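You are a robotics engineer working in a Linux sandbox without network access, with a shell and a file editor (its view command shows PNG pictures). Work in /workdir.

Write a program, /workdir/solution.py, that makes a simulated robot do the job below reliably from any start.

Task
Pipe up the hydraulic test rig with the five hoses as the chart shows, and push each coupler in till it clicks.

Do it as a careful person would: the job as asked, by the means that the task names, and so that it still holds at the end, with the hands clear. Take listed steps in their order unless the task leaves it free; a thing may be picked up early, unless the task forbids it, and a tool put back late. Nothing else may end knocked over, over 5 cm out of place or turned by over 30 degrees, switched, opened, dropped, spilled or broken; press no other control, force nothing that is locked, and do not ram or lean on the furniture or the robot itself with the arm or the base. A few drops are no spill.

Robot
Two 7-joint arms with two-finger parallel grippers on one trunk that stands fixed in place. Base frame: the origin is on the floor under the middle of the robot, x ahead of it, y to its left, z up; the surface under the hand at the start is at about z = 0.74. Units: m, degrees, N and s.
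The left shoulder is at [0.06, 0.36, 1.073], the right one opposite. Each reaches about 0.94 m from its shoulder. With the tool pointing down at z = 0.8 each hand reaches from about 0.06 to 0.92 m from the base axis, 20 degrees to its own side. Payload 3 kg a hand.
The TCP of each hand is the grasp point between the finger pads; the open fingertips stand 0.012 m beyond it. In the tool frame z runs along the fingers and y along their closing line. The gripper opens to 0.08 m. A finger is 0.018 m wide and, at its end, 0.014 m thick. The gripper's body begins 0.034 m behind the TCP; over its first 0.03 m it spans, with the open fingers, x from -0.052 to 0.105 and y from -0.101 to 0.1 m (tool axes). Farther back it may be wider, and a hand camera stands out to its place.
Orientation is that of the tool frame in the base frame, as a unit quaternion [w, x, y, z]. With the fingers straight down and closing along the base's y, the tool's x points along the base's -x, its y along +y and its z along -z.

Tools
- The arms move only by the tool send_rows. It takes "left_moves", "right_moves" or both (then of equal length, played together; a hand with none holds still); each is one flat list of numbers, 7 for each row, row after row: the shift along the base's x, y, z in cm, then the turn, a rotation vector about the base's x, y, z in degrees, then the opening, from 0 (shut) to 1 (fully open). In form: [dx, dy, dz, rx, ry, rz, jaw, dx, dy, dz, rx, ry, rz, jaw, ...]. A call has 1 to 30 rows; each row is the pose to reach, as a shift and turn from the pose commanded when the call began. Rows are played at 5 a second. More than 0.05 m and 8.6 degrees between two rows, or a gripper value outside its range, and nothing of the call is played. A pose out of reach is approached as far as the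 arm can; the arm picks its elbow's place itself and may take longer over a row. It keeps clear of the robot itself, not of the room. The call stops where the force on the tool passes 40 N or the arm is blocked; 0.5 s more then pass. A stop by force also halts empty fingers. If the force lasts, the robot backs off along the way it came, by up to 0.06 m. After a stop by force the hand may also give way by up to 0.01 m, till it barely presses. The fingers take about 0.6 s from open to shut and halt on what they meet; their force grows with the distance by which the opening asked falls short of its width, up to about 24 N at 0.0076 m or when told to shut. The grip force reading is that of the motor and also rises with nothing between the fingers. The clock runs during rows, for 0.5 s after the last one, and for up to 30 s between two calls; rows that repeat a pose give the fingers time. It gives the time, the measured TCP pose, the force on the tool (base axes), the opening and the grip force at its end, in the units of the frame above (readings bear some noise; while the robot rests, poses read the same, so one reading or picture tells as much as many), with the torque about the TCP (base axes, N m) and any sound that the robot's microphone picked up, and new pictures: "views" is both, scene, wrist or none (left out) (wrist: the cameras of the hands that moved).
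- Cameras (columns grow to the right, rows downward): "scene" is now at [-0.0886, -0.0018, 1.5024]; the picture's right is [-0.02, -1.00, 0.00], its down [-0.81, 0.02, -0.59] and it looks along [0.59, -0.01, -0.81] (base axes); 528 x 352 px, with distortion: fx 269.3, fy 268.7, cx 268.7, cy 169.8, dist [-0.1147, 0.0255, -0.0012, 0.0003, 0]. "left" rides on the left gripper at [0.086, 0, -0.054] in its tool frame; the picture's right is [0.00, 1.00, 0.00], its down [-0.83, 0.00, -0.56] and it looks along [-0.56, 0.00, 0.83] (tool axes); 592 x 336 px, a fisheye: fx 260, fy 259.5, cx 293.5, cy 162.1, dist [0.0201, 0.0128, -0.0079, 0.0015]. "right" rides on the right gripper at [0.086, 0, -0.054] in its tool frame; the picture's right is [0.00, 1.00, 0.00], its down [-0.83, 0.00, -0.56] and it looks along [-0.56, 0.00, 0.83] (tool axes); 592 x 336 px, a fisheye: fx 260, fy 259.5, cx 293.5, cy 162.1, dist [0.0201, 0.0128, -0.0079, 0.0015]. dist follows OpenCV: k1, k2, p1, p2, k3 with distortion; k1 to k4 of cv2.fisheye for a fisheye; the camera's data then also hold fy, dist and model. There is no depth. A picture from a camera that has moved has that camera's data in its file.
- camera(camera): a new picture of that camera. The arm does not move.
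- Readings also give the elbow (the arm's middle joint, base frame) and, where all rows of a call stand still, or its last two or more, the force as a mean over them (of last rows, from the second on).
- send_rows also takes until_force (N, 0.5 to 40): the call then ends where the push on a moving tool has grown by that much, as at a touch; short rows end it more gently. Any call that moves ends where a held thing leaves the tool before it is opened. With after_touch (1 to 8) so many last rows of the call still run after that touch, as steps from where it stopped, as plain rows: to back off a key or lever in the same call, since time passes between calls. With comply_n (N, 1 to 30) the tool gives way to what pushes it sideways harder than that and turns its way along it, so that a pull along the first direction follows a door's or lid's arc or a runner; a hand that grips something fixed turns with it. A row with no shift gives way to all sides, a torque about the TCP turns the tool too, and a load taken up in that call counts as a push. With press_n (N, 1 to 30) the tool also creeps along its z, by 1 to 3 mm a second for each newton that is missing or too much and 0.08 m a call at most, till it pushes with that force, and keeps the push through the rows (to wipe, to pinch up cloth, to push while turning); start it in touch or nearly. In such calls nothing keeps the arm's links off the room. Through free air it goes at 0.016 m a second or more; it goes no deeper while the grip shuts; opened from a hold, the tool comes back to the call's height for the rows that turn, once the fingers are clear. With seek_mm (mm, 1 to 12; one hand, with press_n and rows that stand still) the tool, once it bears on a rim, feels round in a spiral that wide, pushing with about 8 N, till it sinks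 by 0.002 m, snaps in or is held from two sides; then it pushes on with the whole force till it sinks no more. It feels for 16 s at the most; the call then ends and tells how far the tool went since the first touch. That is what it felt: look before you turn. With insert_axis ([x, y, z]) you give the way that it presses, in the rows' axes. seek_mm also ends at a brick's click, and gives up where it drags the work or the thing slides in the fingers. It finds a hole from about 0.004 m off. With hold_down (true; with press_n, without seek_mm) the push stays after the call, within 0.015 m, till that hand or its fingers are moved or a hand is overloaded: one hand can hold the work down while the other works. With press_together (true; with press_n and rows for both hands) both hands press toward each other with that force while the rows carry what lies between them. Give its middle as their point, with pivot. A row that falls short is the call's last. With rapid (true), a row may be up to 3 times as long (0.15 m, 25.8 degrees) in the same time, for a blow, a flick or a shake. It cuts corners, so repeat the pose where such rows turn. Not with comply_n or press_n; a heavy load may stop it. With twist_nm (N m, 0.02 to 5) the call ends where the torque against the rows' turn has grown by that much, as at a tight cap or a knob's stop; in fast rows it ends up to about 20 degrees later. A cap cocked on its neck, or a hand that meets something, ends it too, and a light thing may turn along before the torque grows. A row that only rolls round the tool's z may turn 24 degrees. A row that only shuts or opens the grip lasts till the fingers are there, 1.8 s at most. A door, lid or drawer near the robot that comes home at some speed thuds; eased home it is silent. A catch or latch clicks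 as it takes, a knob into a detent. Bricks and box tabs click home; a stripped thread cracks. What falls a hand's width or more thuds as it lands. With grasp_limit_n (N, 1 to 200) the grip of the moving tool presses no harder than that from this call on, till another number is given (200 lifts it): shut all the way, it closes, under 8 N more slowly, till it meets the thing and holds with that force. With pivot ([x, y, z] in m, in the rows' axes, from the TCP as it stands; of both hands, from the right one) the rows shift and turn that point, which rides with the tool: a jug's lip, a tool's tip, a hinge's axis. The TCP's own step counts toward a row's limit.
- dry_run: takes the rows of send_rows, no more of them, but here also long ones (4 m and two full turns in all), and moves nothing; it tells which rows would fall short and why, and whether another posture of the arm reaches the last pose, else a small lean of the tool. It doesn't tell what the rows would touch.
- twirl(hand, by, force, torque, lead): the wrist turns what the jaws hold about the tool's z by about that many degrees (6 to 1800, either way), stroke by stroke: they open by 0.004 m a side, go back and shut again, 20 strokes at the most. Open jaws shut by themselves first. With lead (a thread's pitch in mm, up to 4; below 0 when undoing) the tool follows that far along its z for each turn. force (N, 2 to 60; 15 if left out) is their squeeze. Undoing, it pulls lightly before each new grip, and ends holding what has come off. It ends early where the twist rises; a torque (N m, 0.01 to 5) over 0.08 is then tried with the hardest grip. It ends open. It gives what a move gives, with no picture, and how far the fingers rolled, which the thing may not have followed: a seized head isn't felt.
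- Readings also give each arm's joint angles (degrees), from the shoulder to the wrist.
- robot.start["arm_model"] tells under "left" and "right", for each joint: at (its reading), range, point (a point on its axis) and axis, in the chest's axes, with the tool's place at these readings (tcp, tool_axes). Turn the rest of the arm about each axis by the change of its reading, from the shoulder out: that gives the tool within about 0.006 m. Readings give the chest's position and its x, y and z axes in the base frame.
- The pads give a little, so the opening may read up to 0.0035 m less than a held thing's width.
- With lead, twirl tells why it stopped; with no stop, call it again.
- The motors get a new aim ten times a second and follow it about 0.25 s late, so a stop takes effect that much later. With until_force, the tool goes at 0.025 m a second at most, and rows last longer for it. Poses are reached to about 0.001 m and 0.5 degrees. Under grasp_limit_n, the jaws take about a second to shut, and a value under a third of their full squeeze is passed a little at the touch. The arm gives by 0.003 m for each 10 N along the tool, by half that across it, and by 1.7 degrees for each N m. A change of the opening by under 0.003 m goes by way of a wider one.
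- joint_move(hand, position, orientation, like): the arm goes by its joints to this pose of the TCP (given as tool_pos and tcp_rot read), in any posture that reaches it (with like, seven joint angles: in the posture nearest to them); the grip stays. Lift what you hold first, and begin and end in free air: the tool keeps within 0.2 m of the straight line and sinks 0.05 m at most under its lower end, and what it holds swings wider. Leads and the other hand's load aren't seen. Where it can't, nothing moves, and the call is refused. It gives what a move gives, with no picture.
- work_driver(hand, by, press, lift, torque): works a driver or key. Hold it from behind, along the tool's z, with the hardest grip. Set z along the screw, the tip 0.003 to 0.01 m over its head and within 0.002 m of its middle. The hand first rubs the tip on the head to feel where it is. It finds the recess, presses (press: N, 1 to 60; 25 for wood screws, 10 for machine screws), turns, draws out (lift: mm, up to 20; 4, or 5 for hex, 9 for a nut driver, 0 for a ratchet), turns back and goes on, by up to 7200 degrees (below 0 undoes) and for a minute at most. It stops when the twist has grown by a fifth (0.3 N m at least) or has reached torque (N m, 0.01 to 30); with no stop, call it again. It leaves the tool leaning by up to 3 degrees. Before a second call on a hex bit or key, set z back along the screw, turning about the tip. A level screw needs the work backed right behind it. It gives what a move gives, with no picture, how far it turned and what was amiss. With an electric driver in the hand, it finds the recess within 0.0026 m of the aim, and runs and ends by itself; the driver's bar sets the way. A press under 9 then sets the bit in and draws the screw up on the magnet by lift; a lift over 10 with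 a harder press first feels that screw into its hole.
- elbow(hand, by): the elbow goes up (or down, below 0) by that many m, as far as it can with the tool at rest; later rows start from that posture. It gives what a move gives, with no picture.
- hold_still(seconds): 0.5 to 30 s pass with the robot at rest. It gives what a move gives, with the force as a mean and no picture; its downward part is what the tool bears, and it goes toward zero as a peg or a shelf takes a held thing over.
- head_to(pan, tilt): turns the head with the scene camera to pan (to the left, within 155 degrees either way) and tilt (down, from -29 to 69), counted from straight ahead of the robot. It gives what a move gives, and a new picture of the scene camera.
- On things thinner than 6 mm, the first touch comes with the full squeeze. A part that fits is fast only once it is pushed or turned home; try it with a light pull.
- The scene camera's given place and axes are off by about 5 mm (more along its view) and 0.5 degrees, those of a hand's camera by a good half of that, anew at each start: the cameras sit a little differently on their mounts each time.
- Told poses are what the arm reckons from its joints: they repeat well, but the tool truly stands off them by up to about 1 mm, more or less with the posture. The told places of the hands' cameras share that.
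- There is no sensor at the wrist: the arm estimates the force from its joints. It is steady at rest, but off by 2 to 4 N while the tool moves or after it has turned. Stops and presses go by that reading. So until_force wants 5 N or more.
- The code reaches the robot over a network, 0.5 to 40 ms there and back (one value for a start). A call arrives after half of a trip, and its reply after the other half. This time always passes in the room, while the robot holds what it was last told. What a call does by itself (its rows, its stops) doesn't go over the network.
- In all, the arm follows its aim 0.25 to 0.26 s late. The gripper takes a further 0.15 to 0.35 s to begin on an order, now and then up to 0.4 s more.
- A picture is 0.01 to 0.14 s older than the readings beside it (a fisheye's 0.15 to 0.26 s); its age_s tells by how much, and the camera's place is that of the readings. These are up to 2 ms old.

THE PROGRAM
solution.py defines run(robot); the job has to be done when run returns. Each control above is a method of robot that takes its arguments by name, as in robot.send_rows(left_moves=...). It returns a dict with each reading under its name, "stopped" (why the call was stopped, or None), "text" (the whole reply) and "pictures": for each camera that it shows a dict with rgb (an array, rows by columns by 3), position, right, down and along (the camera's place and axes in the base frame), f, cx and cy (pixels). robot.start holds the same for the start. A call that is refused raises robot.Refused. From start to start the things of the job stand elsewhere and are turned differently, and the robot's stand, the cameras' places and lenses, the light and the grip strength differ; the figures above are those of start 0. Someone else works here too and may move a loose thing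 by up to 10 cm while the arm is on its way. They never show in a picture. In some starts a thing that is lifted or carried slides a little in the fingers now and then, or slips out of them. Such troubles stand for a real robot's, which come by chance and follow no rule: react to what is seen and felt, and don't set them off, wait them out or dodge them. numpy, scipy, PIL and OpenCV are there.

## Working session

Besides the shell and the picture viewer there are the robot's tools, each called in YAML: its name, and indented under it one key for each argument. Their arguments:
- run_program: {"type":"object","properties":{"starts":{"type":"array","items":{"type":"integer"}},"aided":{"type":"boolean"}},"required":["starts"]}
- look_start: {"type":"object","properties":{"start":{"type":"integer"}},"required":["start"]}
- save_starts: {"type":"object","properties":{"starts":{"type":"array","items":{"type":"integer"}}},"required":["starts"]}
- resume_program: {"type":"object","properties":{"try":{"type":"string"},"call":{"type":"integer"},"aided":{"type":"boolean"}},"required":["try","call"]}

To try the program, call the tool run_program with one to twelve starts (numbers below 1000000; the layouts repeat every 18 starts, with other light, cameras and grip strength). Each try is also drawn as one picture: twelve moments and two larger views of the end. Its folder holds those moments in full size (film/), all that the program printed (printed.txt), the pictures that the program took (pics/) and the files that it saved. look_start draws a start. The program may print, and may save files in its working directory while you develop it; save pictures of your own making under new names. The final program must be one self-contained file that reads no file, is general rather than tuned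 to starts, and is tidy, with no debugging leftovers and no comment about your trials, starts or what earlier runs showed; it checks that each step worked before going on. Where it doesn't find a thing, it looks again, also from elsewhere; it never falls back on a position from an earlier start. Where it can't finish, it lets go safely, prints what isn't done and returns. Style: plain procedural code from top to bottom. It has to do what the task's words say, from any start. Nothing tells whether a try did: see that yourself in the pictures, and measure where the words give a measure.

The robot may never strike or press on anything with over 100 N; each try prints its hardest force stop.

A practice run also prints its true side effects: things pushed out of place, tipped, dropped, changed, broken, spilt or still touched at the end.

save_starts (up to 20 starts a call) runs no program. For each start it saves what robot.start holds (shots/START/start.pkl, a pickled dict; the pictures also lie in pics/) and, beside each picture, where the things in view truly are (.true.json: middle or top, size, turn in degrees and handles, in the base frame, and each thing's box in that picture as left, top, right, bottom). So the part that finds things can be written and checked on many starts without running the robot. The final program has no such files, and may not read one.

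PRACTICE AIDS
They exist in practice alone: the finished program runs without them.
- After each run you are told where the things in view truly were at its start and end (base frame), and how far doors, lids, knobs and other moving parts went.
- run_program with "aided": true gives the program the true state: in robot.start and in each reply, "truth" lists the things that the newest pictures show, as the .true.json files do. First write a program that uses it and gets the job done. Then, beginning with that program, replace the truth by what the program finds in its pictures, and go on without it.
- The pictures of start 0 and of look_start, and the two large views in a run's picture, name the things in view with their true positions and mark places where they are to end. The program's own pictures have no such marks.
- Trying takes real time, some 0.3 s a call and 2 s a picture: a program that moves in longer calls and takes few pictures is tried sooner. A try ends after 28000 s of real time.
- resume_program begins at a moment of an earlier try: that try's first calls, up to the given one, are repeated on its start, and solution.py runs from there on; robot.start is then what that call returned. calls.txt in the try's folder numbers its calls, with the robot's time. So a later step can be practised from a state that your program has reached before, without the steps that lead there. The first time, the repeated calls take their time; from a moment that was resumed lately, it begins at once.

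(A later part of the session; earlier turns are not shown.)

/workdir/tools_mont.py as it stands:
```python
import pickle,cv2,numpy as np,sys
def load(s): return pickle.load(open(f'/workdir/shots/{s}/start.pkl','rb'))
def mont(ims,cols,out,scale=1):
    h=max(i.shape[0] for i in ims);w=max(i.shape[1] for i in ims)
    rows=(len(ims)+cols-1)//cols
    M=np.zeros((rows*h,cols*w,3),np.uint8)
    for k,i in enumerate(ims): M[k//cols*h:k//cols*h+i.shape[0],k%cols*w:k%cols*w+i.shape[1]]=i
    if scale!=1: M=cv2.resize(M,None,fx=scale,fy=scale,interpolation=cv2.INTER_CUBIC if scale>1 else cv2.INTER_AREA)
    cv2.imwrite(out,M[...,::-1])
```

```bash
cd /workdir; python3 -c "
import json
names=set()
for s in range(20):
    T={}
    for c in ['scene','left','right']:
        for t in json.load(open(f'shots/{s}/pics/000_{c}.true.json'))['things']:
            T[(t['name'],tuple(t['centre']))]=t; names.add(t['name'])
    o=[]
    for col in ['blue','red','green','yellow','black']:
        o.append(col[:3]+' '+' '.join('%d,%d,%d'%tuple(1000*x for x in k[1]) for k in T if k[0]==col+' hose coupler'))
    ch=[(t['centre'],t['yaw']) for k,t in T.items() if k[0]=='hose chart']
    print(s,' | '.join(o),ch)
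print(names)
from tools_mont import *
for s in range(20):
    d=load(s);p=d['pictures'];print(s,p['scene']['position'],p['scene']['f'],p['scene']['rgb'].shape,p['left']['f'],p['left']['rgb'].shape,p['left']['model'],np.round(p['left']['position']-d['left_tool_pos'],4),p['left']['along'],d['arm_model']['left']['point'][0],d['chest position'])
"
```

```text
0 blu 307,381,746 295,81,746 | red 451,366,746 465,86,746 | gre 511,459,746 454,155,746 | yel 378,-86,746 447,-368,746 | bla 332,-44,746 271,-398,746 [([0.761, 0.026, 0.873], -96.0)]
1 blu 438,300,746 393,4,746 | red 675,444,746 577,182,746 | gre 530,400,746 546,91,746 | yel 431,-93,746 556,-349,746 | bla 503,11,746 480,-348,746 []
2 blu 455,291,746 424,-6,746 | red 623,365,746 609,86,746 | gre 615,503,746 593,194,746 | yel 449,85,746 523,-196,746 | bla 540,57,746 611,-296,746 []
3 blu 533,318,746 581,21,746 | red 643,392,746 679,114,746 | gre 523,416,746 596,114,746 | yel 516,101,746 551,-187,746 | bla 578,-47,746 564,-407,746 []
4 blu 400,492,746 356,195,746 | red 528,401,746 523,121,746 | gre 335,364,747 419,70,746 | yel 500,58,746 534,-230,746 | bla 422,2,746 426,-358,746 [([0.816, 0.067, 0.873], -92.0)]
5 blu 406,331,746 406,31,746 | red 515,353,746 578,78,746 | gre 587,349,746 485,59,746 | yel 557,-13,746 575,-302,746 | bla 430,-110,746 482,-466,746 [([0.887, -0.105, 0.873], -80.0)]
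6 blu 414,398,746 417,98,746 | red 710,417,746 607,157,746 | gre 486,373,746 529,66,746 | yel 608,14,746 509,-258,746 | bla 433,-55,746 498,-409,746 []
7 blu 401,485,746 436,187,746 | red 539,394,746 550,114,746 | gre 495,329,746 484,20,746 | yel 574,-23,746 496,-302,747 | bla 399,-51,746 525,-389,747 [([0.86, 0.016, 0.873], -92.0)]
8 blu 361,471,746 363,172,746 | red 504,423,746 496,143,746 | gre 502,538,746 513,229,747 | yel 475,-31,746 483,-321,746 | bla 347,107,746 393,-251,746 [([0.821, -0.03, 0.873], -86.0)]
9 blu 420,351,746 428,51,746 | red 658,377,746 549,119,746 | gre 449,236,746 482,-72,746 | yel 540,-106,746 531,-396,746 | bla 472,-163,746 533,-518,746 []
10 blu 446,502,746 432,202,746 | red 535,363,746 575,86,746 | gre 586,529,746 573,219,746 | yel 577,-71,746 632,-356,746 | bla 372,155,746 479,-188,746 [([0.886, 0.018, 0.873], -98.0)]
11 blu 549,536,746 597,240,746 | red 569,346,751 432,102,746 | gre 544,430,746 507,121,746 | yel 567,-2,746 639,-283,746 | bla 602,115,746 542,-240,746 []
12 blu 323,338,746 317,39,746 | red 473,258,746 411,-16,746 | gre 393,310,746 452,5,747 | yel 450,-213,746 518,-495,746 | bla 468,-55,746 359,-398,746 [([0.748, -0.045, 0.873], -90.0)]
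13 blu 499,332,746 504,32,746 | red 619,320,746 674,45,746 | gre 591,199,746 476,-89,746 | yel 642,-144,746 707,-426,746 | bla 554,-77,746 470,-427,746 []
14 blu 406,341,746 434,42,746 | red 586,290,746 526,17,746 | gre 360,144,746 424,-157,746 | yel 471,-109,746 460,-399,746 | bla 448,-249,746 513,-603,746 []
15 blu 417,505,746 382,208,746 | red 542,453,746 495,177,746 | gre 526,299,746 518,-10,746 | yel 460,5,746 431,-283,746 | bla 393,92,746 378,-268,746 [([0.849, 0.087, 0.873], -84.0)]
16 blu 345,203,746 324,-96,746 | red 487,376,746 480,96,746 | gre 412,315,746 464,9,746 | yel 482,-54,746 493,-343,746 | bla 405,-37,746 456,-393,746 []
17 blu 477,322,746 481,22,746 | red 614,207,746 665,-68,746 | gre 547,309,746 659,19,747 | yel 609,-4,746 590,-293,746 | bla 570,-38,746 664,-386,746 []
18 blu 307,381,746 295,81,746 | red 451,366,746 465,86,746 | gre 511,459,746 454,155,746 | yel 378,-86,746 447,-368,746 | bla 332,-44,746 271,-398,746 [([0.761, 0.026, 0.873], -96.0)]
19 blu 438,300,746 393,4,746 | red 675,444,746 577,182,746 | gre 530,400,746 546,91,746 | yel 431,-93,746 556,-349,746 | bla 503,11,746 480,-348,746 [([0.899, 0.104, 0.873], -90.0)]
{'green hose', 'hose chart', 'yellow hose coupler', 'red hose', 'black hose coupler', 'red hose coupler', 'blue hose', 'blue hose coupler', 'box of drip pads', 'yellow hose', 'black hose', 'green hose coupler'}
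0 [-0.0886 -0.0018  1.5024] 269.3 (352, 528, 3) 260.0 (336, 592, 3) fisheye [-0.0861  0.      0.0537] [ 0.5612  0.0021 -0.8277] [0.06, 0.36, 0.0] [0.0, -0.0001, 1.0729]
1 [-0.0837 -0.0035  1.509 ] 295.0 (352, 528, 3) 260.0 (336, 592, 3) fisheye [-0.086  -0.0003  0.0538] [ 0.5602  0.     -0.8284] [0.06, 0.36, 0.0] [0.0001, 0.0001, 1.073]
2 [-0.0826  0.0072  1.511 ] 264.9 (352, 528, 3) 260.0 (336, 592, 3) fisheye [-0.0864 -0.0003  0.0534] [ 0.5618 -0.001  -0.8273] [0.06, 0.36, 0.0] [-0.0001, -0.0, 1.073]
3 [-0.0797  0.003   1.5154] 310.6 (352, 528, 3) 260.0 (336, 592, 3) fisheye [-0.0866 -0.0002  0.0534] [ 0.5624  0.0013 -0.8269] [0.06, 0.36, 0.0] [-0.0001, 0.0, 1.073]
4 [-0.0851  0.0062  1.5073] 252.6 (352, 528, 3) 260.0 (336, 592, 3) fisheye [-0.0864  0.0003  0.0534] [ 5.634e-01  2.000e-04 -8.261e-01] [0.06, 0.36, 0.0] [-0.0, -0.0, 1.0731]
5 [-0.0922  0.0083  1.4985] 283.0 (352, 528, 3) 260.0 (336, 592, 3) fisheye [-0.0863  0.0002  0.0536] [ 0.5634  0.0015 -0.8262] [0.06, 0.36, 0.0] [-0.0001, 0.0001, 1.0731]
6 [-0.0824 -0.0039  1.511 ] 297.4 (352, 528, 3) 260.0 (336, 592, 3) fisheye [-0.0861  0.0002  0.0539] [ 0.5605  0.0013 -0.8282] [0.06, 0.36, 0.0] [-0.0001, 0.0001, 1.0729]
7 [-0.0842  0.0083  1.5088] 315.6 (352, 528, 3) 260.0 (336, 592, 3) fisheye [-0.0861  0.0002  0.0535] [ 5.610e-01  2.000e-04 -8.278e-01] [0.06, 0.36, 0.0] [0.0001, -0.0001, 1.0727]
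8 [-0.0934  0.011   1.4977] 300.6 (352, 528, 3) 260.0 (336, 592, 3) fisheye [-0.0863 -0.0002  0.0538] [ 5.628e-01  6.000e-04 -8.266e-01] [0.06, 0.36, 0.0] [-0.0, -0.0, 1.073]
9 [-0.083  -0.0052  1.5103] 300.2 (352, 528, 3) 260.0 (336, 592, 3) fisheye [-0.0867  0.0002  0.0533] [ 5.639e-01 -3.000e-04 -8.258e-01] [0.06, 0.36, 0.0] [-0.0, -0.0001, 1.0731]
10 [-0.0843  0.0078  1.5085] 235.7 (352, 528, 3) 260.0 (336, 592, 3) fisheye [-0.0861  0.      0.0539] [ 5.616e-01  8.000e-04 -8.275e-01] [0.06, 0.36, 0.0] [-0.0001, -0.0001, 1.0729]
11 [-0.0827  0.0064  1.5108] 242.7 (352, 528, 3) 260.0 (336, 592, 3) fisheye [-0.086   0.0001  0.0535] [ 0.5611 -0.0012 -0.8278] [0.06, 0.36, 0.0] [-0.0, 0.0001, 1.073]
12 [-0.093   0.0055  1.4974] 316.4 (352, 528, 3) 260.0 (336, 592, 3) fisheye [-0.0861 -0.0002  0.0532] [ 0.5628 -0.0013 -0.8266] [0.06, 0.36, 0.0] [0.0, -0.0001, 1.0729]
13 [-0.0804 -0.0043  1.5143] 311.7 (352, 528, 3) 260.0 (336, 592, 3) fisheye [-0.0863  0.0002  0.054 ] [ 0.5635 -0.0014 -0.8261] [0.06, 0.36, 0.0] [0.0001, 0.0, 1.0731]
14 [-0.0851 -0.0069  1.5072] 292.8 (352, 528, 3) 260.0 (336, 592, 3) fisheye [-0.0861  0.0002  0.0538] [ 5.620e-01 -5.000e-04 -8.271e-01] [0.06, 0.36, 0.0] [-0.0001, 0.0002, 1.0728]
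15 [-0.0874  0.0149  1.5056] 276.8 (352, 528, 3) 260.0 (336, 592, 3) fisheye [-0.0864  0.0001  0.0536] [ 5.618e-01  2.000e-04 -8.272e-01] [0.06, 0.36, 0.0] [0.0, -0.0, 1.0731]
16 [-8.6100e-02  1.5000e-03  1.5056e+00] 281.2 (352, 528, 3) 260.0 (336, 592, 3) fisheye [-0.086  -0.0001  0.0539] [ 5.620e-01  2.000e-04 -8.271e-01] [0.06, 0.36, 0.0] [-0.0001, 0.0, 1.0732]
17 [-0.0829 -0.0077  1.5106] 278.3 (352, 528, 3) 260.0 (336, 592, 3) fisheye [-0.086   0.0006  0.0535] [ 0.561  -0.0022 -0.8278] [0.06, 0.36, 0.0] [0.0, -0.0002, 1.0732]
18 [-8.7800e-02 -4.0000e-04  1.5033e+00] 302.9 (352, 528, 3) 260.0 (336, 592, 3) fisheye [-0.086   0.      0.0535] [ 5.613e-01  8.000e-04 -8.276e-01] [0.06, 0.36, 0.0] [0.0001, 0.0, 1.073]
19 [-0.0849  0.0085  1.5078] 246.9 (352, 528, 3) 260.0 (336, 592, 3) fisheye [-0.0861  0.      0.0539] [ 5.625e-01  5.000e-04 -8.268e-01] [0.06, 0.36, 0.0] [-0.0, -0.0, 1.0731]
```

```bash
cd /workdir; mkdir -p dev; cat > dev/base.py <<'E'
import pickle
import numpy as np
import cv2
from scipy.spatial.transform import Rotation as Rot

DOWN = np.array([[-1.0, 0, 0], [0, 1, 0], [0, 0, -1]])

def unit(v):
    v = np.asarray(v, float)
    return v / np.linalg.norm(v, axis=-1, keepdims=True)

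def turn(axis, deg):
    return Rot.from_rotvec(unit(axis) * np.radians(deg)).as_matrix()

def cam_axes(pic):
    m = np.array([pic['right'], pic['down'], pic['along']], float).T
    u, _, vt = np.linalg.svd(m)
    return u @ vt

def project(pic, pts):
    q = (np.asarray(pts, float) - pic['position']) @ cam_axes(pic)
    k = pic['dist']
    if pic['model'] == 'fisheye':
        r = np.hypot(q[..., 0], q[..., 1]) + 1e-12
        t = np.arctan2(r, q[..., 2])
        s = t * (1 + k[0] * t**2 + k[1] * t**4 + k[2] * t**6 + k[3] * t**8) / r
        x, y = q[..., 0] * s, q[..., 1] * s
    else:
        a, b = q[..., 0] / q[..., 2], q[..., 1] / q[..., 2]
        r = a * a + b * b
        g = 1 + k[0] * r + k[1] * r**2 + k[4] * r**3
        x = a * g + 2 * k[2] * a * b + k[3] * (r + 2 * a * a)
        y = b * g + k[2] * (r + 2 * b * b) + 2 * k[3] * a * b
    return np.stack([pic['f'] * x + pic['cx'], pic['fy'] * y + pic['cy']], -1)

def rays(pic, px):
    px = np.asarray(px, float)
    K = np.array([[pic['f'], 0, pic['cx']], [0, pic['fy'], pic['cy']], [0, 0, 1]])
    f = cv2.fisheye.undistortPoints if pic['model'] == 'fisheye' else cv2.undistortPoints
    n = f(px.reshape(-1, 1, 2), K, np.array(pic['dist'], float)).reshape(-1, 2)
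    d = unit(np.c_[n, np.ones(len(n))]) @ cam_axes(pic).T
    return d.reshape(px.shape[:-1] + (3,))

def on_level(pic, px, z):
    d = rays(pic, px)
    return pic['position'] + d * ((z - pic['position'][2]) / d[..., 2:3])

def qmat(q):
    return Rot.from_quat([q[1], q[2], q[3], q[0]]).as_matrix()

S = {}
def begin(robot):
    S['robot'] = robot; S['n'] = 0; S['last'] = robot.start
    for h in ('left', 'right'):
        S[h] = dict(p=np.array(robot.start[h + '_tool_pos']), R=qmat(robot.start[h + '_tcp_rot']), jaw=1.0 if robot.start[h+'_grip_width']>0.075 else (0 if robot.start[h+'_gripper_force']>5 else robot.start[h+'_grip_width']/0.08))

def save(r, tag):
    S['n'] += 1
    pickle.dump(dict(r), open('%03d_%s.pkl' % (S['n'], tag), 'wb'))

def show(r, h, tag=''):
    extra = [l for l in r['text'].split('\n') if not l.startswith(('left_', 'right_', 'chest', 'head', 'time_s'))]
    print(tag, 't', r['time_s'], h, r[h + '_tool_pos'], 'F', r[h + '_force'], 'T', r[h+'_torque'], 'w', r[h + '_grip_width'], r[h + '_gripper_force'], r['stopped'], extra)

def move(h, p=None, R=None, jaw=None, step=0.04, dstep=8.0, hold=0, views='none', tag='', **kw):
    a = S[h]
    p = a['p'] if p is None else np.array(p, float); R = a['R'] if R is None else R
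    jaw = a['jaw'] if jaw is None else jaw
    while True:
        d = p - a['p']; w = Rot.from_matrix(R @ a['R'].T).as_rotvec(degrees=True)
        n = max(1, int(np.ceil(max(np.linalg.norm(d) / step, np.linalg.norm(w) / dstep))))
        m = min(n, 30 - hold)
        rows = [list(d * 100 * i / n) + list(w * i / n) + [jaw] for i in range(1, m + 1)]
        if m == n: rows += [rows[-1]] * hold
        k = dict(kw)
        if m == n and views != 'none': k['views'] = views
        r = S['robot'].send_rows(**{h + '_moves': [float(x) for row in rows for x in row]}, **k)
        a['jaw'] = jaw
        a['p'] = a['p'] + d * m / n; a['R'] = Rot.from_rotvec(w * m / n, degrees=True).as_matrix() @ a['R']
        if r['stopped'] or kw.get('press_n') or kw.get('comply_n'):
            a['p'] = np.array(r[h + '_tool_pos']); a['R'] = qmat(r[h + '_tcp_rot'])
        show(r, h, tag)
        S['last'] = r
        if m == n or r['stopped']:
            if views != 'none': save(r, tag or 'view')
            return r
E
python3 -c "
import sys; sys.path.insert(0,'dev')
from base import *
from tools_mont import *
p=load(0)['pictures']['scene']
print(on_level(p,np.array([[500,480],[1042,477]])/3,0.745))
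print(on_level(p,np.array([[533,458],[592,457],[674,457],[706,457],[738,456],[771,456],[803,455],[870,455],[929,455],[1019,455]])/3,0.79))
"
cat > dev/e1.py <<'E'

def run(robot):
    begin(robot)
    r = move('left', [0.40, 0.45, 1.1], views='none')
    print(r['text']); print(r.keys())
    r = move('right', [0.45, -0.45, 1.1], views='both', tag='park')
    for y in (0.28, 0.1):
        move('left', [0.45, y, 0.92], views='wrist', tag='hi')
    for y in (0.05, 0.15, 0.27):
        move('left', [0.45, y, 0.84], R=turn([0,1,0],-20)@DOWN, views='wrist', tag='lo')
    move('left', [0.47, 0.27, 0.81], R=turn([0,1,0],-20)@DOWN, views='both', tag='lo')
    move('left', [0.295, 0.081, 0.85], R=turn([0,0,1],-90)@DOWN, views='both', tag='c')
    move('left', [0.295, 0.081, 0.79], jaw=0.5, views='wrist', tag='c')
    move('left', [0.295, 0.081, 0.756], jaw=0.5, views='wrist', tag='c')
    move('left', [0.40, 0.45, 1.1], R=DOWN)
    for y in (-0.3, -0.15, -0.02):
        move('right', [0.44, y, 0.84], R=turn([0,1,0],-20)@DOWN, views='wrist', tag='lo')
    move('right', [0.5, 0.02, 1.0], R=turn([0,1,0],-30)@DOWN, views='both', tag='chart')
E
cat dev/base.py dev/e1.py > solution.py
```

```text
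[[ 0.51912671  0.35628478  0.745     ]
 [ 0.50838757 -0.30093185  0.745     ]]
[[ 0.51486212  0.30215638  0.79      ]
 [ 0.5144342   0.23240376  0.79      ]
 [ 0.51189155  0.13663458  0.79      ]
 [ 0.51095039  0.09961297  0.79      ]
 [ 0.51153982  0.06276547  0.79      ]
 [ 0.5106223   0.02478096  0.79      ]
 [ 0.51126191 -0.01203473  0.79      ]
 [ 0.50953051 -0.0891563   0.79      ]
 [ 0.50808989 -0.15735028  0.79      ]
 [ 0.50603107 -0.26250401  0.79      ]]
```

run_program:
  starts: [0]
  aided: true

```text
start 0: the program ran to its end; ended at 31 s after 16 calls; force stops 0; side effects: none; picture: runs/003_start0/film.png
truly, at the start (base frame, m): blue hose middle [0.301, 0.231, 0.744]; blue hose coupler middle [0.307, 0.381, 0.746], turned 51.0 degrees; blue hose coupler middle [0.295, 0.081, 0.746], turned 55.0 degrees; red hose middle [0.456, 0.225, 0.749]; red hose coupler middle [0.451, 0.366, 0.746], turned 53.0 degrees; red hose coupler middle [0.465, 0.086, 0.746], turned -51.0 degrees; yellow hose middle [0.413, -0.227, 0.744]; yellow hose coupler middle [0.378, -0.086, 0.746], turned 74.0 degrees; yellow hose coupler middle [0.447, -0.368, 0.746], turned 65.0 degrees; green hose middle [0.483, 0.307, 0.744]; green hose coupler middle [0.511, 0.459, 0.746], turned 35.0 degrees; green hose coupler middle [0.454, 0.155, 0.746], turned -17.0 degrees; black hose middle [0.302, -0.221, 0.744]; black hose coupler middle [0.332, -0.044, 0.746], turned 52.0 degrees; black hose coupler middle [0.271, -0.398, 0.746], turned 86.0 degrees; hose chart middle [0.761, 0.026, 0.873], turned -96.0 degrees
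truly, at the end (base frame, m): blue hose middle [0.301, 0.231, 0.744]; blue hose coupler middle [0.307, 0.381, 0.746], turned 51.0 degrees; blue hose coupler middle [0.295, 0.081, 0.746], turned 55.0 degrees; red hose middle [0.456, 0.225, 0.749]; red hose coupler middle [0.451, 0.366, 0.746], turned 53.0 degrees; red hose coupler middle [0.465, 0.086, 0.746], turned -51.0 degrees; yellow hose middle [0.413, -0.227, 0.744]; green hose middle [0.483, 0.307, 0.744]; green hose coupler middle [0.511, 0.459, 0.746], turned 35.0 degrees; green hose coupler middle [0.454, 0.155, 0.746], turned -17.0 degrees; black hose coupler middle [0.332, -0.044, 0.746], turned 52.0 degrees; hose chart middle [0.761, 0.026, 0.873], turned -96.0 degrees
ures'])
park t 4.2 right [0.4496, -0.4502, 1.0998] F [0.5, -0.1, -0.6] T [0.06, -0.02, -0.12] w 0.08 0.0 None ["right joints allow a turn about the tool's z of: [190.0, -250.0]"]
hi t 6.1 left [0.4499, 0.2795, 0.92] F [-0.5, -1.0, -1.2] T [0.05, -0.04, 0.06] w 0.08 0.1 None ["left joints allow a turn about the tool's z of: [230.0, -110.0]"]
hi t 8.4 left [0.4503, 0.1003, 0.9199] F [-0.9, -1.3, -0.6] T [0.06, -0.02, -0.05] w 0.08 0.1 None ["left joints allow a turn about the tool's z of: [240.0, -80.0]"]
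lo t 9.6 left [0.4502, 0.0505, 0.8401] F [0.5, 0.2, -1.0] T [-0.03, -0.04, 0.14] w 0.08 0.1 None ["left joints allow a turn about the tool's z of: [310.0, -120.0]"]
lo t 11.5 left [0.4503, 0.1492, 0.8401] F [0.1, 0.7, -0.6] T [-0.1, -0.07, 0.0] w 0.08 0.1 None ["left joints allow a turn about the tool's z of: [300.0, -140.0]"]
lo t 12.6 left [0.4508, 0.2687, 0.8409] F [0.4, -0.3, -0.4] T [-0.1, -0.21, 0.1] w 0.08 0.0 None ["left joints allow a turn about the tool's z of: [360.0, -10.0]"]
lo t 13.6 left [0.47, 0.269, 0.8101] F [-0.3, 0.5, -0.6] T [-0.14, -0.21, 0.06] w 0.08 0.1 None ["left joints allow a turn about the tool's z of: [360.0, -10.0]"]
c t 16.5 left [0.2948, 0.08, 0.8504] F [-0.2, 4.5, -1.1] T [-0.37, 0.23, -0.08] w 0.08 0.1 None ["left joints allow a turn about the tool's z of: [160.0, -200.0]"]
c t 18.1 left [0.2949, 0.0812, 0.7898] F [-1.6, 3.4, -0.6] T [-0.26, 0.09, -0.05] w 0.04 0.0 None ["left joints allow a turn about the tool's z of: [220.0, -210.0]"]
c t 18.8 left [0.2946, 0.0807, 0.7563] F [-1.2, 2.7, -0.4] T [-0.22, 0.2, 0.0] w 0.04 0.1 None ["left joints allow a turn about the tool's z of: [220.0, -210.0]"]
 t 22.9 left [0.3999, 0.449, 1.1006] F [-0.5, -0.4, -0.5] T [0.03, -0.04, 0.01] w 0.04 0.1 None ["left joints allow a turn about the tool's z of: [250.0, -190.0]"]
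lo t 26.8 right [0.4401, -0.2998, 0.8396] F [1.1, -2.5, -1.5] T [0.21, -0.03, 0.05] w 0.08 0.0 None ["right joints allow a turn about the tool's z of: [260.0, -160.0]"]
lo t 28.3 right [0.4403, -0.1495, 0.8398] F [1.4, -0.6, -1.3] T [0.18, 0.02, 0.01] w 0.08 0.0 None ["right joints allow a turn about the tool's z of: [140.0, -300.0]"]
lo t 29.6 right [0.4394, -0.0198, 0.8397] F [-0.4, -1.1, -0.3] T [0.0, -0.09, 0.11] w 0.08 0.0 None ["right joints allow a turn about the tool's z of: [120.0, -290.0]"]
chart t 31.1 right [0.4994, 0.0199, 1.0006] F [-0.6, -1.2, -0.7] T [0.28, -0.07, 0.16] w 0.08 0.1 None ["right joints allow a turn about the tool's z of: [110.0, -280.0]"]
```

```bash
cd /workdir; ls -R runs/003_start0 | head -80; head -30 runs/003_start0/printed.txt; cat runs/003_start0/calls.txt | cut -c1-200; df -h .
```

```text
runs/003_start0:
001_park.pkl
002_hi.pkl
003_hi.pkl
004_lo.pkl
005_lo.pkl
006_lo.pkl
007_lo.pkl
008_c.pkl
009_c.pkl
010_c.pkl
011_lo.pkl
012_lo.pkl
013_lo.pkl
014_chart.pkl
calls.txt
film
film.png
pics
printed.txt
solution.py

runs/003_start0/film:
00_0s.png
01_4s.png
02_4s.png
03_10s.png
04_14s.png
05_16s.png
06_16s.png
07_23s.png
08_28s.png
09_31s.png
10_31s.png
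11_31s.png

runs/003_start0/pics:
000_left.json
000_left.png
000_right.json
000_right.png
000_scene.json
000_scene.png
002_right.json
002_right.png
002_scene.json
002_scene.png
003_left.json
003_left.png
004_left.json
004_left.png
005_left.json
005_left.png
007_left.json
007_left.png
008_left.json
008_left.png
009_left.json
009_left.png
009_scene.json
009_scene.png
010_left.json
010_left.png
010_scene.json
010_scene.png
011_left.json
011_left.png
012_left.json
012_left.png
015_right.json
015_right.png
016_right.json
016_right.png
018_right.json
018_right.png
019_right.json
019_right.png
019_scene.json
019_scene.png
 t 1.7 left [0.4001, 0.4501, 1.1001] F [-0.4, 0.1, -0.6] T [-0.08, -0.15, -0.01] w 0.08 0.0 None ["left joints allow a turn about the tool's z of: [250.0, -190.0]"]
time_s: 1.7
left_tool_pos: [0.4001, 0.4501, 1.1001]
left_tcp_rot: [0.001, 0.0, 1.0, -0.002]
left_force: [-0.4, 0.1, -0.6]
left_torque: [-0.08, -0.15, -0.01]
left_grip_width: 0.08
left_gripper_force: 0.0
left_joint angles: [-4.1, -37.3, -9.5, 148.8, -5.9, 68.1, -9.5]
left_elbow: [-0.0669, 0.3648, 1.3742]
right_tool_pos: [0.6606, -0.1604, 1.1493]
right_tcp_rot: [0.0, -0.001, 1.0, 0.0]
right_force: [0.2, -0.8, -1.0]
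right_torque: [0.08, 0.07, -0.11]
right_grip_width: 0.08
right_gripper_force: 0.0
right_joint angles: [14.6, 13.2, 4.4, 89.8, -1.0, 77.0, 19.0]
right_elbow: [0.2059, -0.316, 1.3619]
left joints allow a turn about the tool's z of: [250.0, -190.0]
chest position: [0.0001, -0.0002, 1.0729]
chest axes: [[1.0, 0.0001, -0.0001], [-0.0001, 1.0, 0.0001], [0.0001, -0.0001, 1.0]]
head pan, tilt: [-1.3, 53.8]
dict_keys(['stopped', 'text', 'time_s', 'left_tool_pos', 'left_tcp_rot', 'left_force', 'left_torque', 'left_grip_width', 'left_gripper_force', 'left_joint angles', 'left_elbow', 'right_tool_pos', 'right_tcp_rot', 'right_force', 'right_torque', 'right_grip_width', 'right_gripper_force', 'right_joint angles', 'right_elbow', "left joints allow a turn about the tool's z of", 'chest position', 'chest axes', 'head pan, tilt', 'truth', 'pictures'])
park t 4.2 right [0.4496, -0.4502, 1.0998] F [0.5, -0.1, -0.6] T [0.06, -0.02, -0.12] w 0.08 0.0 None ["right joints allow a turn about the tool's z of: [190.0, -250.0]"]
hi t 6.1 left [0.4499, 0.2795, 0.92] F [-0.5, -1.0, -1.2] T [0.05, -0.04, 0.06] w 0.08 0.1 None ["left joints allow a turn about the tool's z of: [230.0, -110.0]"]
hi t 8.4 left [0.4503, 0.1003, 0.9199] F [-0.9, -1.3, -0.6] T [0.06, -0.02, -0.05] w 0.08 0.1 None ["left joints allow a turn about the tool's z of: [240.0, -80.0]"]
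lo t 9.6 left [0.4502, 0.0505, 0.8401] F [0.5, 0.2, -1.0] T [-0.03, -0.04, 0.14] w 0.08 0.1 None ["left joints allow a turn about the tool's z of: [310.0, -120.0]"]
lo t 11.5 left [0.4503, 0.1492, 0.8401] F [0.1, 0.7, -0.6] T [-0.1, -0.07, 0.0] w 0.08 0.1 None ["left joints allow a turn about the tool's z of: [300.0, -140.0]"]
lo t 12.6 left [0.4508, 0.2687, 0.8409] F [0.4, -0.3, -0.4] T [-0.1, -0.21, 0.1] w 0.08 0.0 None ["left joints allow a turn about the tool's z of: [360.0, -10.0]"]
lo t 13.6 left [0.47, 0.269, 0.8101] F [-0.3, 0.5, -0.6] T [-0.14, -0.21, 0.06] w 0.08 0.1 None ["left joints allow a turn about the tool's z of: [360.0, -10.0]"]
1 1.7 s send_rows
2 4.2 s send_rows
3 6.1 s send_rows
4 8.4 s send_rows
5 9.6 s send_rows
6 11.5 s send_rows
7 12.6 s send_rows
8 13.6 s send_rows
9 16.5 s send_rows
10 18.1 s send_rows
11 18.8 s send_rows
12 22.9 s send_rows
13 26.8 s send_rows
14 28.3 s send_rows
15 29.6 s send_rows
16 31.1 s send_rows
Filesystem      Size  Used Avail Use% Mounted on
/dev/vda        252G  1.4G   80G   2% /
```

View /workdir/runs/003_start0/film.png

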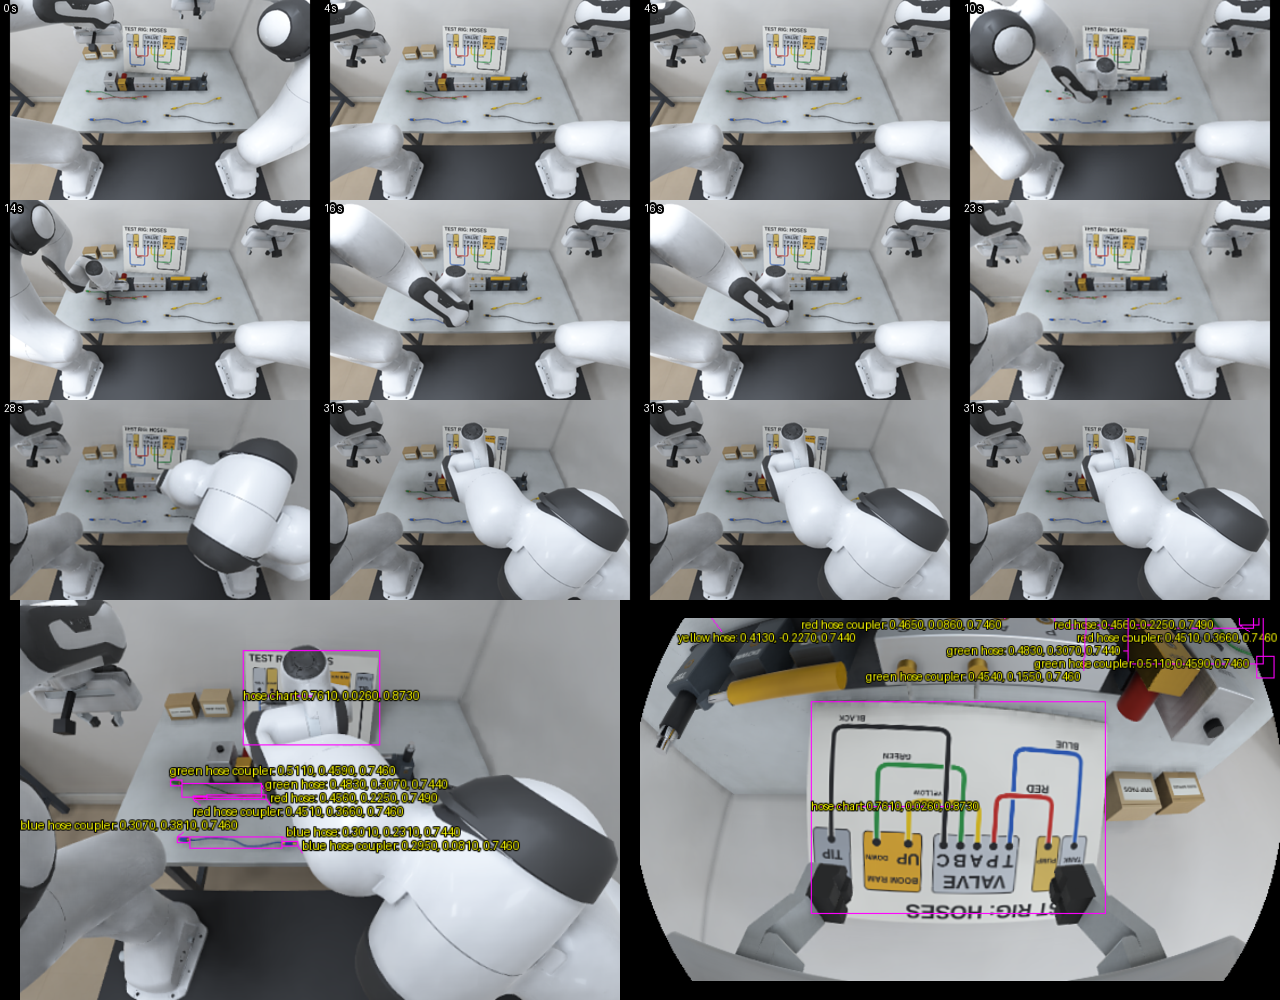

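```bash
cd /workdir; cat > v.py <<'E'
import sys,glob,cv2,numpy as np
from tools_mont import mont
# usage: v.py run cols scale names...
run=glob.glob(f'/workdir/runs/{int(sys.argv[1]):03d}_*')[0]
ims=[]
for n in sys.argv[4:]:
    for f in sorted(glob.glob(f'{run}/pics/{n}*.png')):
        i=cv2.imread(f)[...,::-1]
        if 'scene' not in f: i=i[::-1,::-1]
        i=np.ascontiguousarray(i); cv2.putText(i,f.split('/')[-1][:-4],(3,12),0,0.45,(255,0,255),1)
        ims.append(i)
mont(ims,int(sys.argv[2]),'/workdir/tmp/a.png',float(sys.argv[3]))
E
python3 v.py 3 2 1.5 003_l 005_l 009_l 016_r 011_l 012_l
```

```text
(no output)
```

View /workdir/tmp/a.png

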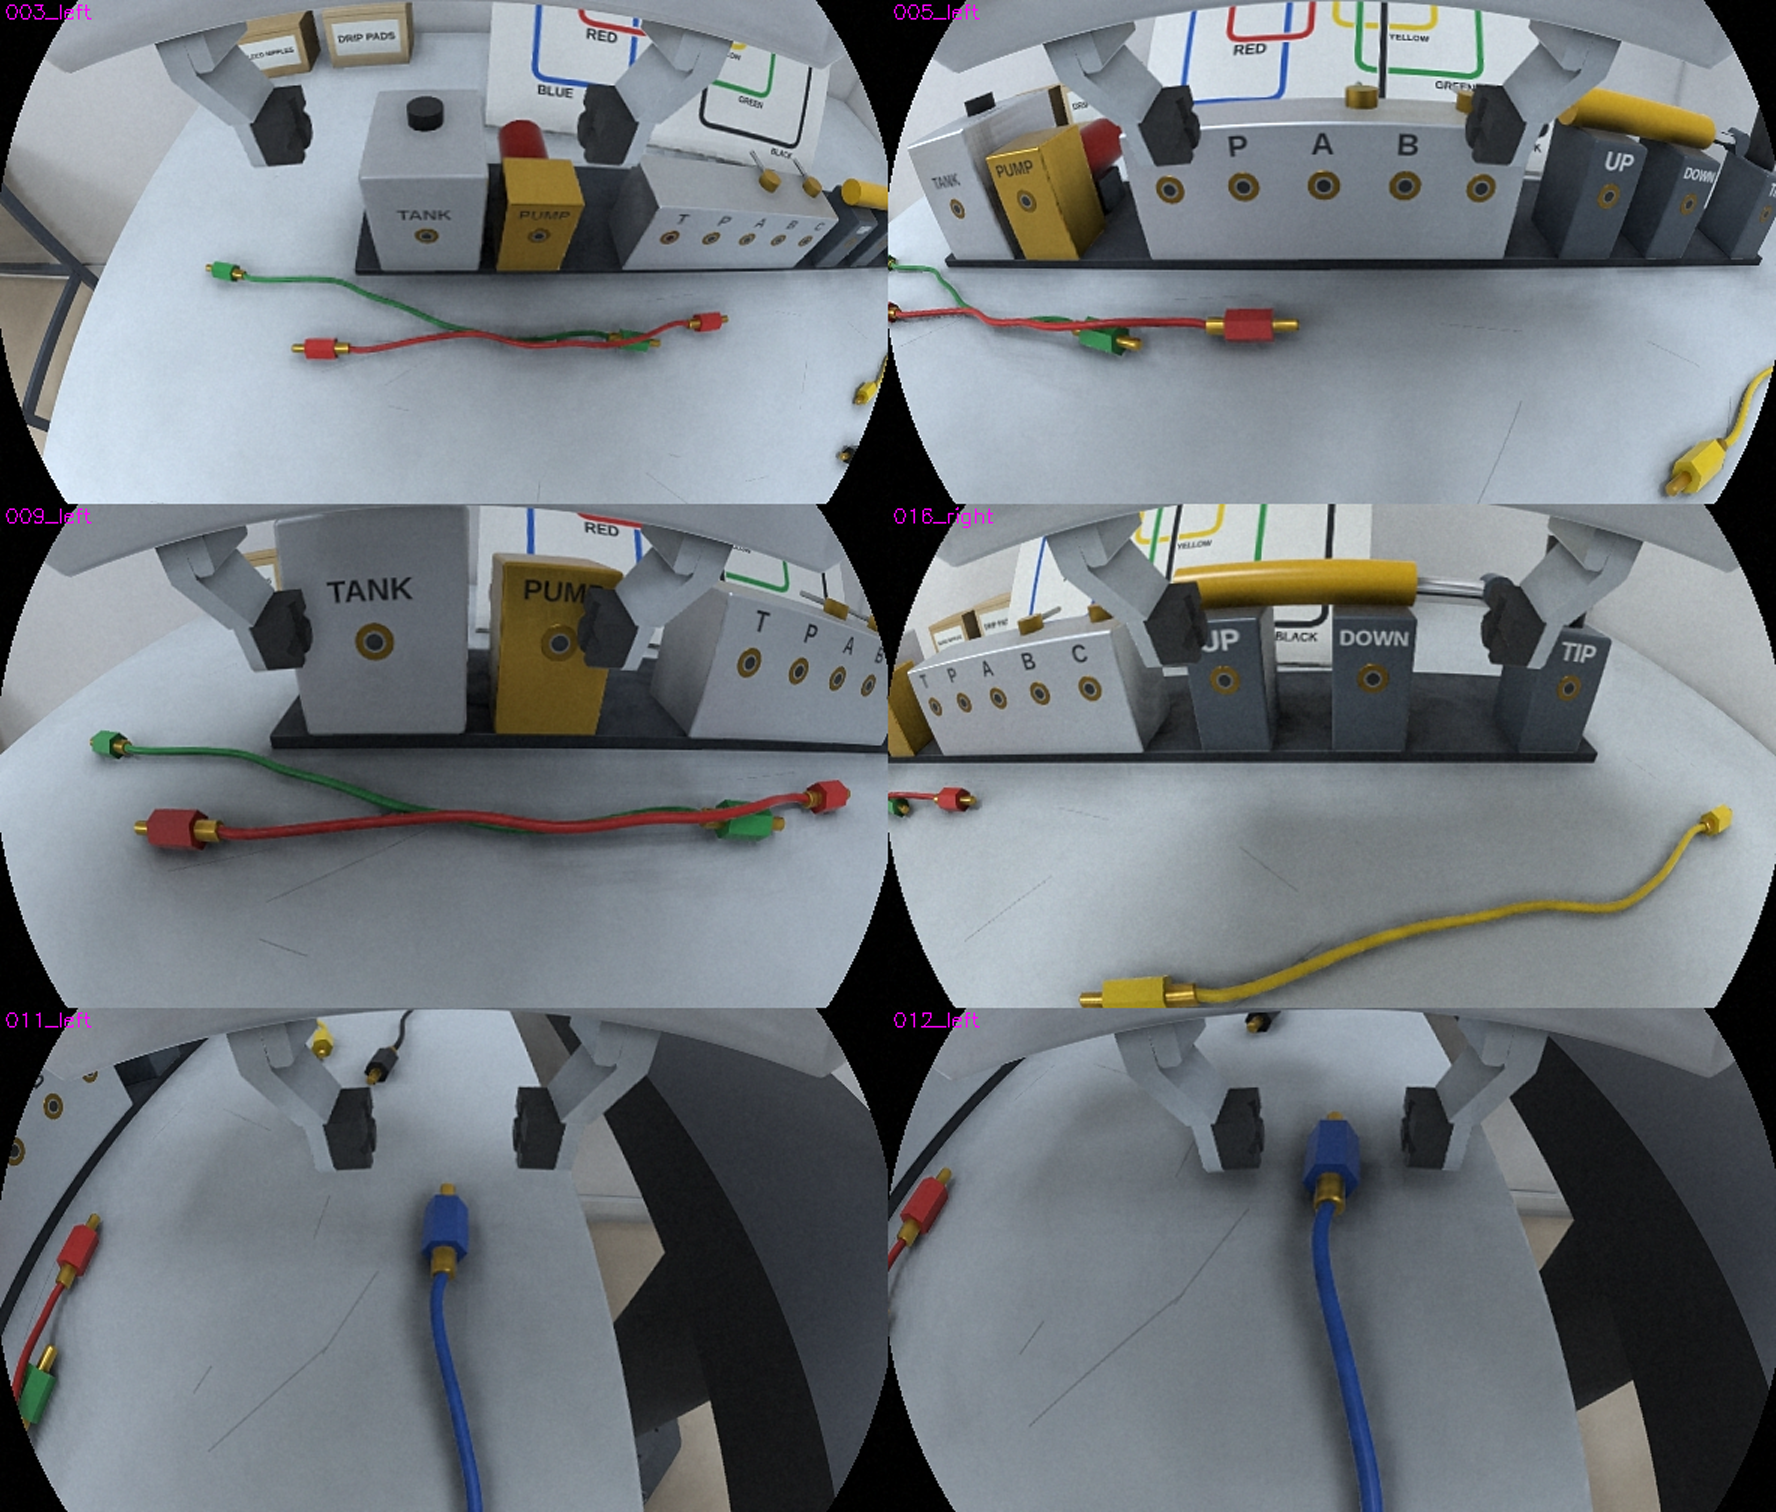

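```bash
cd /workdir; cat > dev/e2.py <<'E'

def ori(yaw, tilt, roll=0):
    return turn([0,0,1],yaw)@turn([1,0,0],roll)@turn([0,1,0],-tilt)@DOWN

def run(robot):
    begin(robot)
    move('right', [0.45, -0.45, 1.1])
    for p,yaw,tilt,roll in [([0.48,0.26,0.86],0,10,0),([0.45,0.22,0.88],40,5,0),([0.45,0.2,0.88],-40,5,0),([0.48,0.1,0.82],0,20,0),([0.46,0.06,0.84],0,20,20),([0.46,0.06,0.84],0,20,-20),([0.46,0.04,0.87],45,0,0),([0.46,0.0,0.87],-45,0,0),([0.48,-0.05,0.82],0,20,0),([0.47,-0.2,0.82],0,20,0)]:
        move('left', p, R=ori(yaw,tilt,roll), views='wrist', tag='ba', hold=1)
    move('left', [0.35, 0.1, 0.95], R=ori(0,0))
    move('right', [0.35, -0.25, 0.95], R=ori(90,50), views='both', tag='hand', hold=1)
    move('right', [0.45, -0.45, 1.1], R=DOWN)
    R=ori(-92.3,20)
    move('left', [0.295, 0.081, 0.82], R=R, jaw=0.45, views='wrist', tag='c')
    move('left', [0.295, 0.085, 0.765], views='wrist', tag='c')
    move('left', [0.295, 0.085, 0.745], step=0.002, until_force=5, views='wrist', tag='touch')
    move('left', S['left']['p']+[0,0,0.0015], hold=1)
    move('left', jaw=0, hold=3, views='wrist', tag='grip')
    move('left', S['left']['p']+[0,0,0.05], views='wrist', tag='lift')
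    move('left', [0.40,0.136,0.80], R=ori(0,20), step=0.015, views='both', tag='carry')
    move('right', [0.42, 0.0, 0.86], R=ori(90,30), views='both', tag='hand', hold=1)
    move('right', [0.45, -0.45, 1.1], R=DOWN)
    move('left', [0.47,0.136,0.795], R=ori(0,20), step=0.015, views='both', tag='carry')
E
cat dev/base.py dev/e2.py > solution.py
```

```text
(no output)
```

run_program:
  starts: [0]
  aided: true

```text
start 0: the program ran to its end; ended at 52 s after 24 calls; force stops 0; side effects: blue hose b is still touched; picture: runs/004_start0/film.png
truly, at the start (base frame, m): blue hose middle [0.301, 0.231, 0.744]; blue hose coupler middle [0.307, 0.381, 0.746], turned 51.0 degrees; blue hose coupler middle [0.295, 0.081, 0.746], turned 55.0 degrees; red hose middle [0.456, 0.225, 0.749]; red hose coupler middle [0.451, 0.366, 0.746], turned 53.0 degrees; red hose coupler middle [0.465, 0.086, 0.746], turned -51.0 degrees; yellow hose middle [0.413, -0.227, 0.744]; yellow hose coupler middle [0.378, -0.086, 0.746], turned 74.0 degrees; yellow hose coupler middle [0.447, -0.368, 0.746], turned 65.0 degrees; green hose middle [0.483, 0.307, 0.744]; green hose coupler middle [0.511, 0.459, 0.746], turned 35.0 degrees; green hose coupler middle [0.454, 0.155, 0.746], turned -17.0 degrees; black hose middle [0.302, -0.221, 0.744]; black hose coupler middle [0.332, -0.044, 0.746], turned 52.0 degrees; black hose coupler middle [0.271, -0.398, 0.746], turned 86.0 degrees; hose chart middle [0.761, 0.026, 0.873], turned -96.0 degrees
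truly, at the end (base frame, m): blue hose middle [0.368, 0.213, 0.76]; blue hose coupler middle [0.307, 0.346, 0.746], turned 25.0 degrees; blue hose coupler middle [0.474, 0.136, 0.786], turned 165.0 degrees; red hose middle [0.456, 0.225, 0.749]; red hose coupler middle [0.451, 0.366, 0.746], turned 53.0 degrees; red hose coupler middle [0.465, 0.086, 0.746], turned -51.0 degrees; yellow hose middle [0.413, -0.227, 0.744]; yellow hose coupler middle [0.378, -0.086, 0.746], turned 74.0 degrees; yellow hose coupler middle [0.447, -0.368, 0.746], turned 65.0 degrees; green hose middle [0.483, 0.307, 0.744]; green hose coupler middle [0.511, 0.459, 0.746], turned 35.0 degrees; green hose coupler middle [0.454, 0.155, 0.746], turned -17.0 degrees; black hose middle [0.302, -0.221, 0.744]; black hose coupler middle [0.332, -0.044, 0.746], turned 52.0 degrees; black hose coupler middle [0.271, -0.398, 0.746], turned 86.0 degrees; hose chart middle [0.761, 0.026, 0.873], turned -96.0 degrees
ped in row 10 (right hand): the arm was blocked (forearm on something outside); the commanded pose is now the measured one']
 t 30.6 right [0.4498, -0.4504, 1.0998] F [0.4, 1.6, -1.3] T [-0.09, -0.05, 0.02] w 0.08 0.1 None ["right joints allow a turn about the tool's z of: [190.0, -250.0]", 'stops so far: 1']
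c t 33.5 left [0.2952, 0.0799, 0.8205] F [-1.3, 4.4, 0.5] T [-0.26, -0.04, 0.12] w 0.0362 0.1 None ["left joints allow a turn about the tool's z of: [80.0, -240.0]", 'stops so far: 1']
c t 34.5 left [0.2949, 0.0839, 0.7658] F [-1.5, 4.1, -0.4] T [-0.47, -0.03, 0.16] w 0.0362 0.0 None ["left joints allow a turn about the tool's z of: [60.0, -330.0]", 'stops so far: 1']
touch t 36.5 left [0.2949, 0.0848, 0.7544] F [-0.5, -0.5, 2.0] T [0.18, -0.09, -0.05] w 0.0362 0.1 stopped in row 8 (left hand): the force on the tool changed by as much as was asked; the commanded pose now lies on the row's line, as far along as the tool got ["left joints allow a turn about the tool's z of: [60.0, -330.0]", 'stops so far: 1', "stopped in row 8 (left hand): the force on the tool changed by as much as was asked; the commanded pose now lies on the row's line, as far along as the tool got"]
 t 37.4 left [0.2946, 0.0849, 0.7556] F [-0.5, -1.3, 0.0] T [0.2, -0.12, -0.17] w 0.0362 0.1 None ["left joints allow a turn about the tool's z of: [60.0, -330.0]", 'stops so far: 1']
grip t 39.1 left [0.2946, 0.0848, 0.7556] F [0.1, -1.3, -0.2] T [0.24, -0.06, -0.29] w 0.0138 24.7 None ["left joints allow a turn about the tool's z of: [60.0, -330.0]", 'stops so far: 1']
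lift t 40.0 left [0.295, 0.0849, 0.8059] F [1.3, -0.6, -0.2] T [0.05, 0.14, -0.17] w 0.0138 24.4 None ["left joints allow a turn about the tool's z of: [70.0, -250.0]", 'stops so far: 1']
carry t 43.0 left [0.4004, 0.136, 0.8005] F [1.0, -4.0, -0.7] T [0.35, -0.22, 0.16] w 0.0138 23.7 None ["left joints allow a turn about the tool's z of: [170.0, -230.0]", 'stops so far: 1']
hand t 46.3 right [0.4194, -0.0001, 0.8594] F [0.3, -1.4, 0.4] T [0.02, -0.32, 0.3] w 0.08 0.1 None ["right joints allow a turn about the tool's z of: [30.0, -70.0]", 'stops so far: 1']
 t 50.1 right [0.4504, -0.4492, 1.1] F [1.1, -0.7, 0.7] T [0.06, 0.1, -0.05] w 0.08 0.0 None ["right joints allow a turn about the tool's z of: [190.0, -250.0]", 'stops so far: 1']
carry t 51.6 left [0.4707, 0.136, 0.7944] F [0.9, -2.7, -0.3] T [0.16, -0.2, 0.14] w 0.0138 24.2 None ["left joints allow a turn about the tool's z of: [150.0, -240.0]", 'stops so far: 1']
```

```bash
cd /workdir; cut -c1-250 runs/004_start0/printed.txt | sed -n 11,14p; ls runs/004_start0/pics/*.png | xargs -n1 basename | tr '\n' ' '; python3 v.py 4 2 1.5 '01[3-6]_right' '01[3-6]_scene' '02[1-9]_left' '02?_right'
```

```text
ba t 22.8 left [0.4699, -0.1999, 0.8203] F [-1.1, 0.2, -0.8] T [-0.05, -0.25, 0.08] w 0.08 0.0 None ["left joints allow a turn about the tool's z of: [310.0, -90.0]"]
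 t 25.1 left [0.3506, 0.0992, 0.9501] F [0.2, 0.2, -0.7] T [-0.01, 0.03, 0.0] w 0.08 0.0 None ["left joints allow a turn about the tool's z of: [260.0, -120.0]"]
hand t 28.3 right [0.3855, -0.3213, 1.0021] F [0.4, 1.5, -0.6] T [-0.03, -0.03, 0.17] w 0.08 0.0 stopped in row 10 (right hand): the arm was blocked (forearm on something outside); the commanded pose is now the measured one ["right joints allow a tur
 t 30.6 right [0.4498, -0.4504, 1.0998] F [0.4, 1.6, -1.3] T [-0.09, -0.05, 0.02] w 0.08 0.1 None ["right joints allow a turn about the tool's z of: [190.0, -250.0]", 'stops so far: 1']
000_left.png 000_right.png 000_scene.png 002_left.png 003_left.png 005_left.png 006_left.png 007_left.png 009_left.png 010_left.png 011_left.png 013_left.png 014_left.png 017_right.png 017_scene.png 019_left.png 021_left.png 022_left.png 024_left.png 026_left.png 027_left.png 027_scene.png 028_right.png 028_scene.png 030_left.png 030_scene.png 
```

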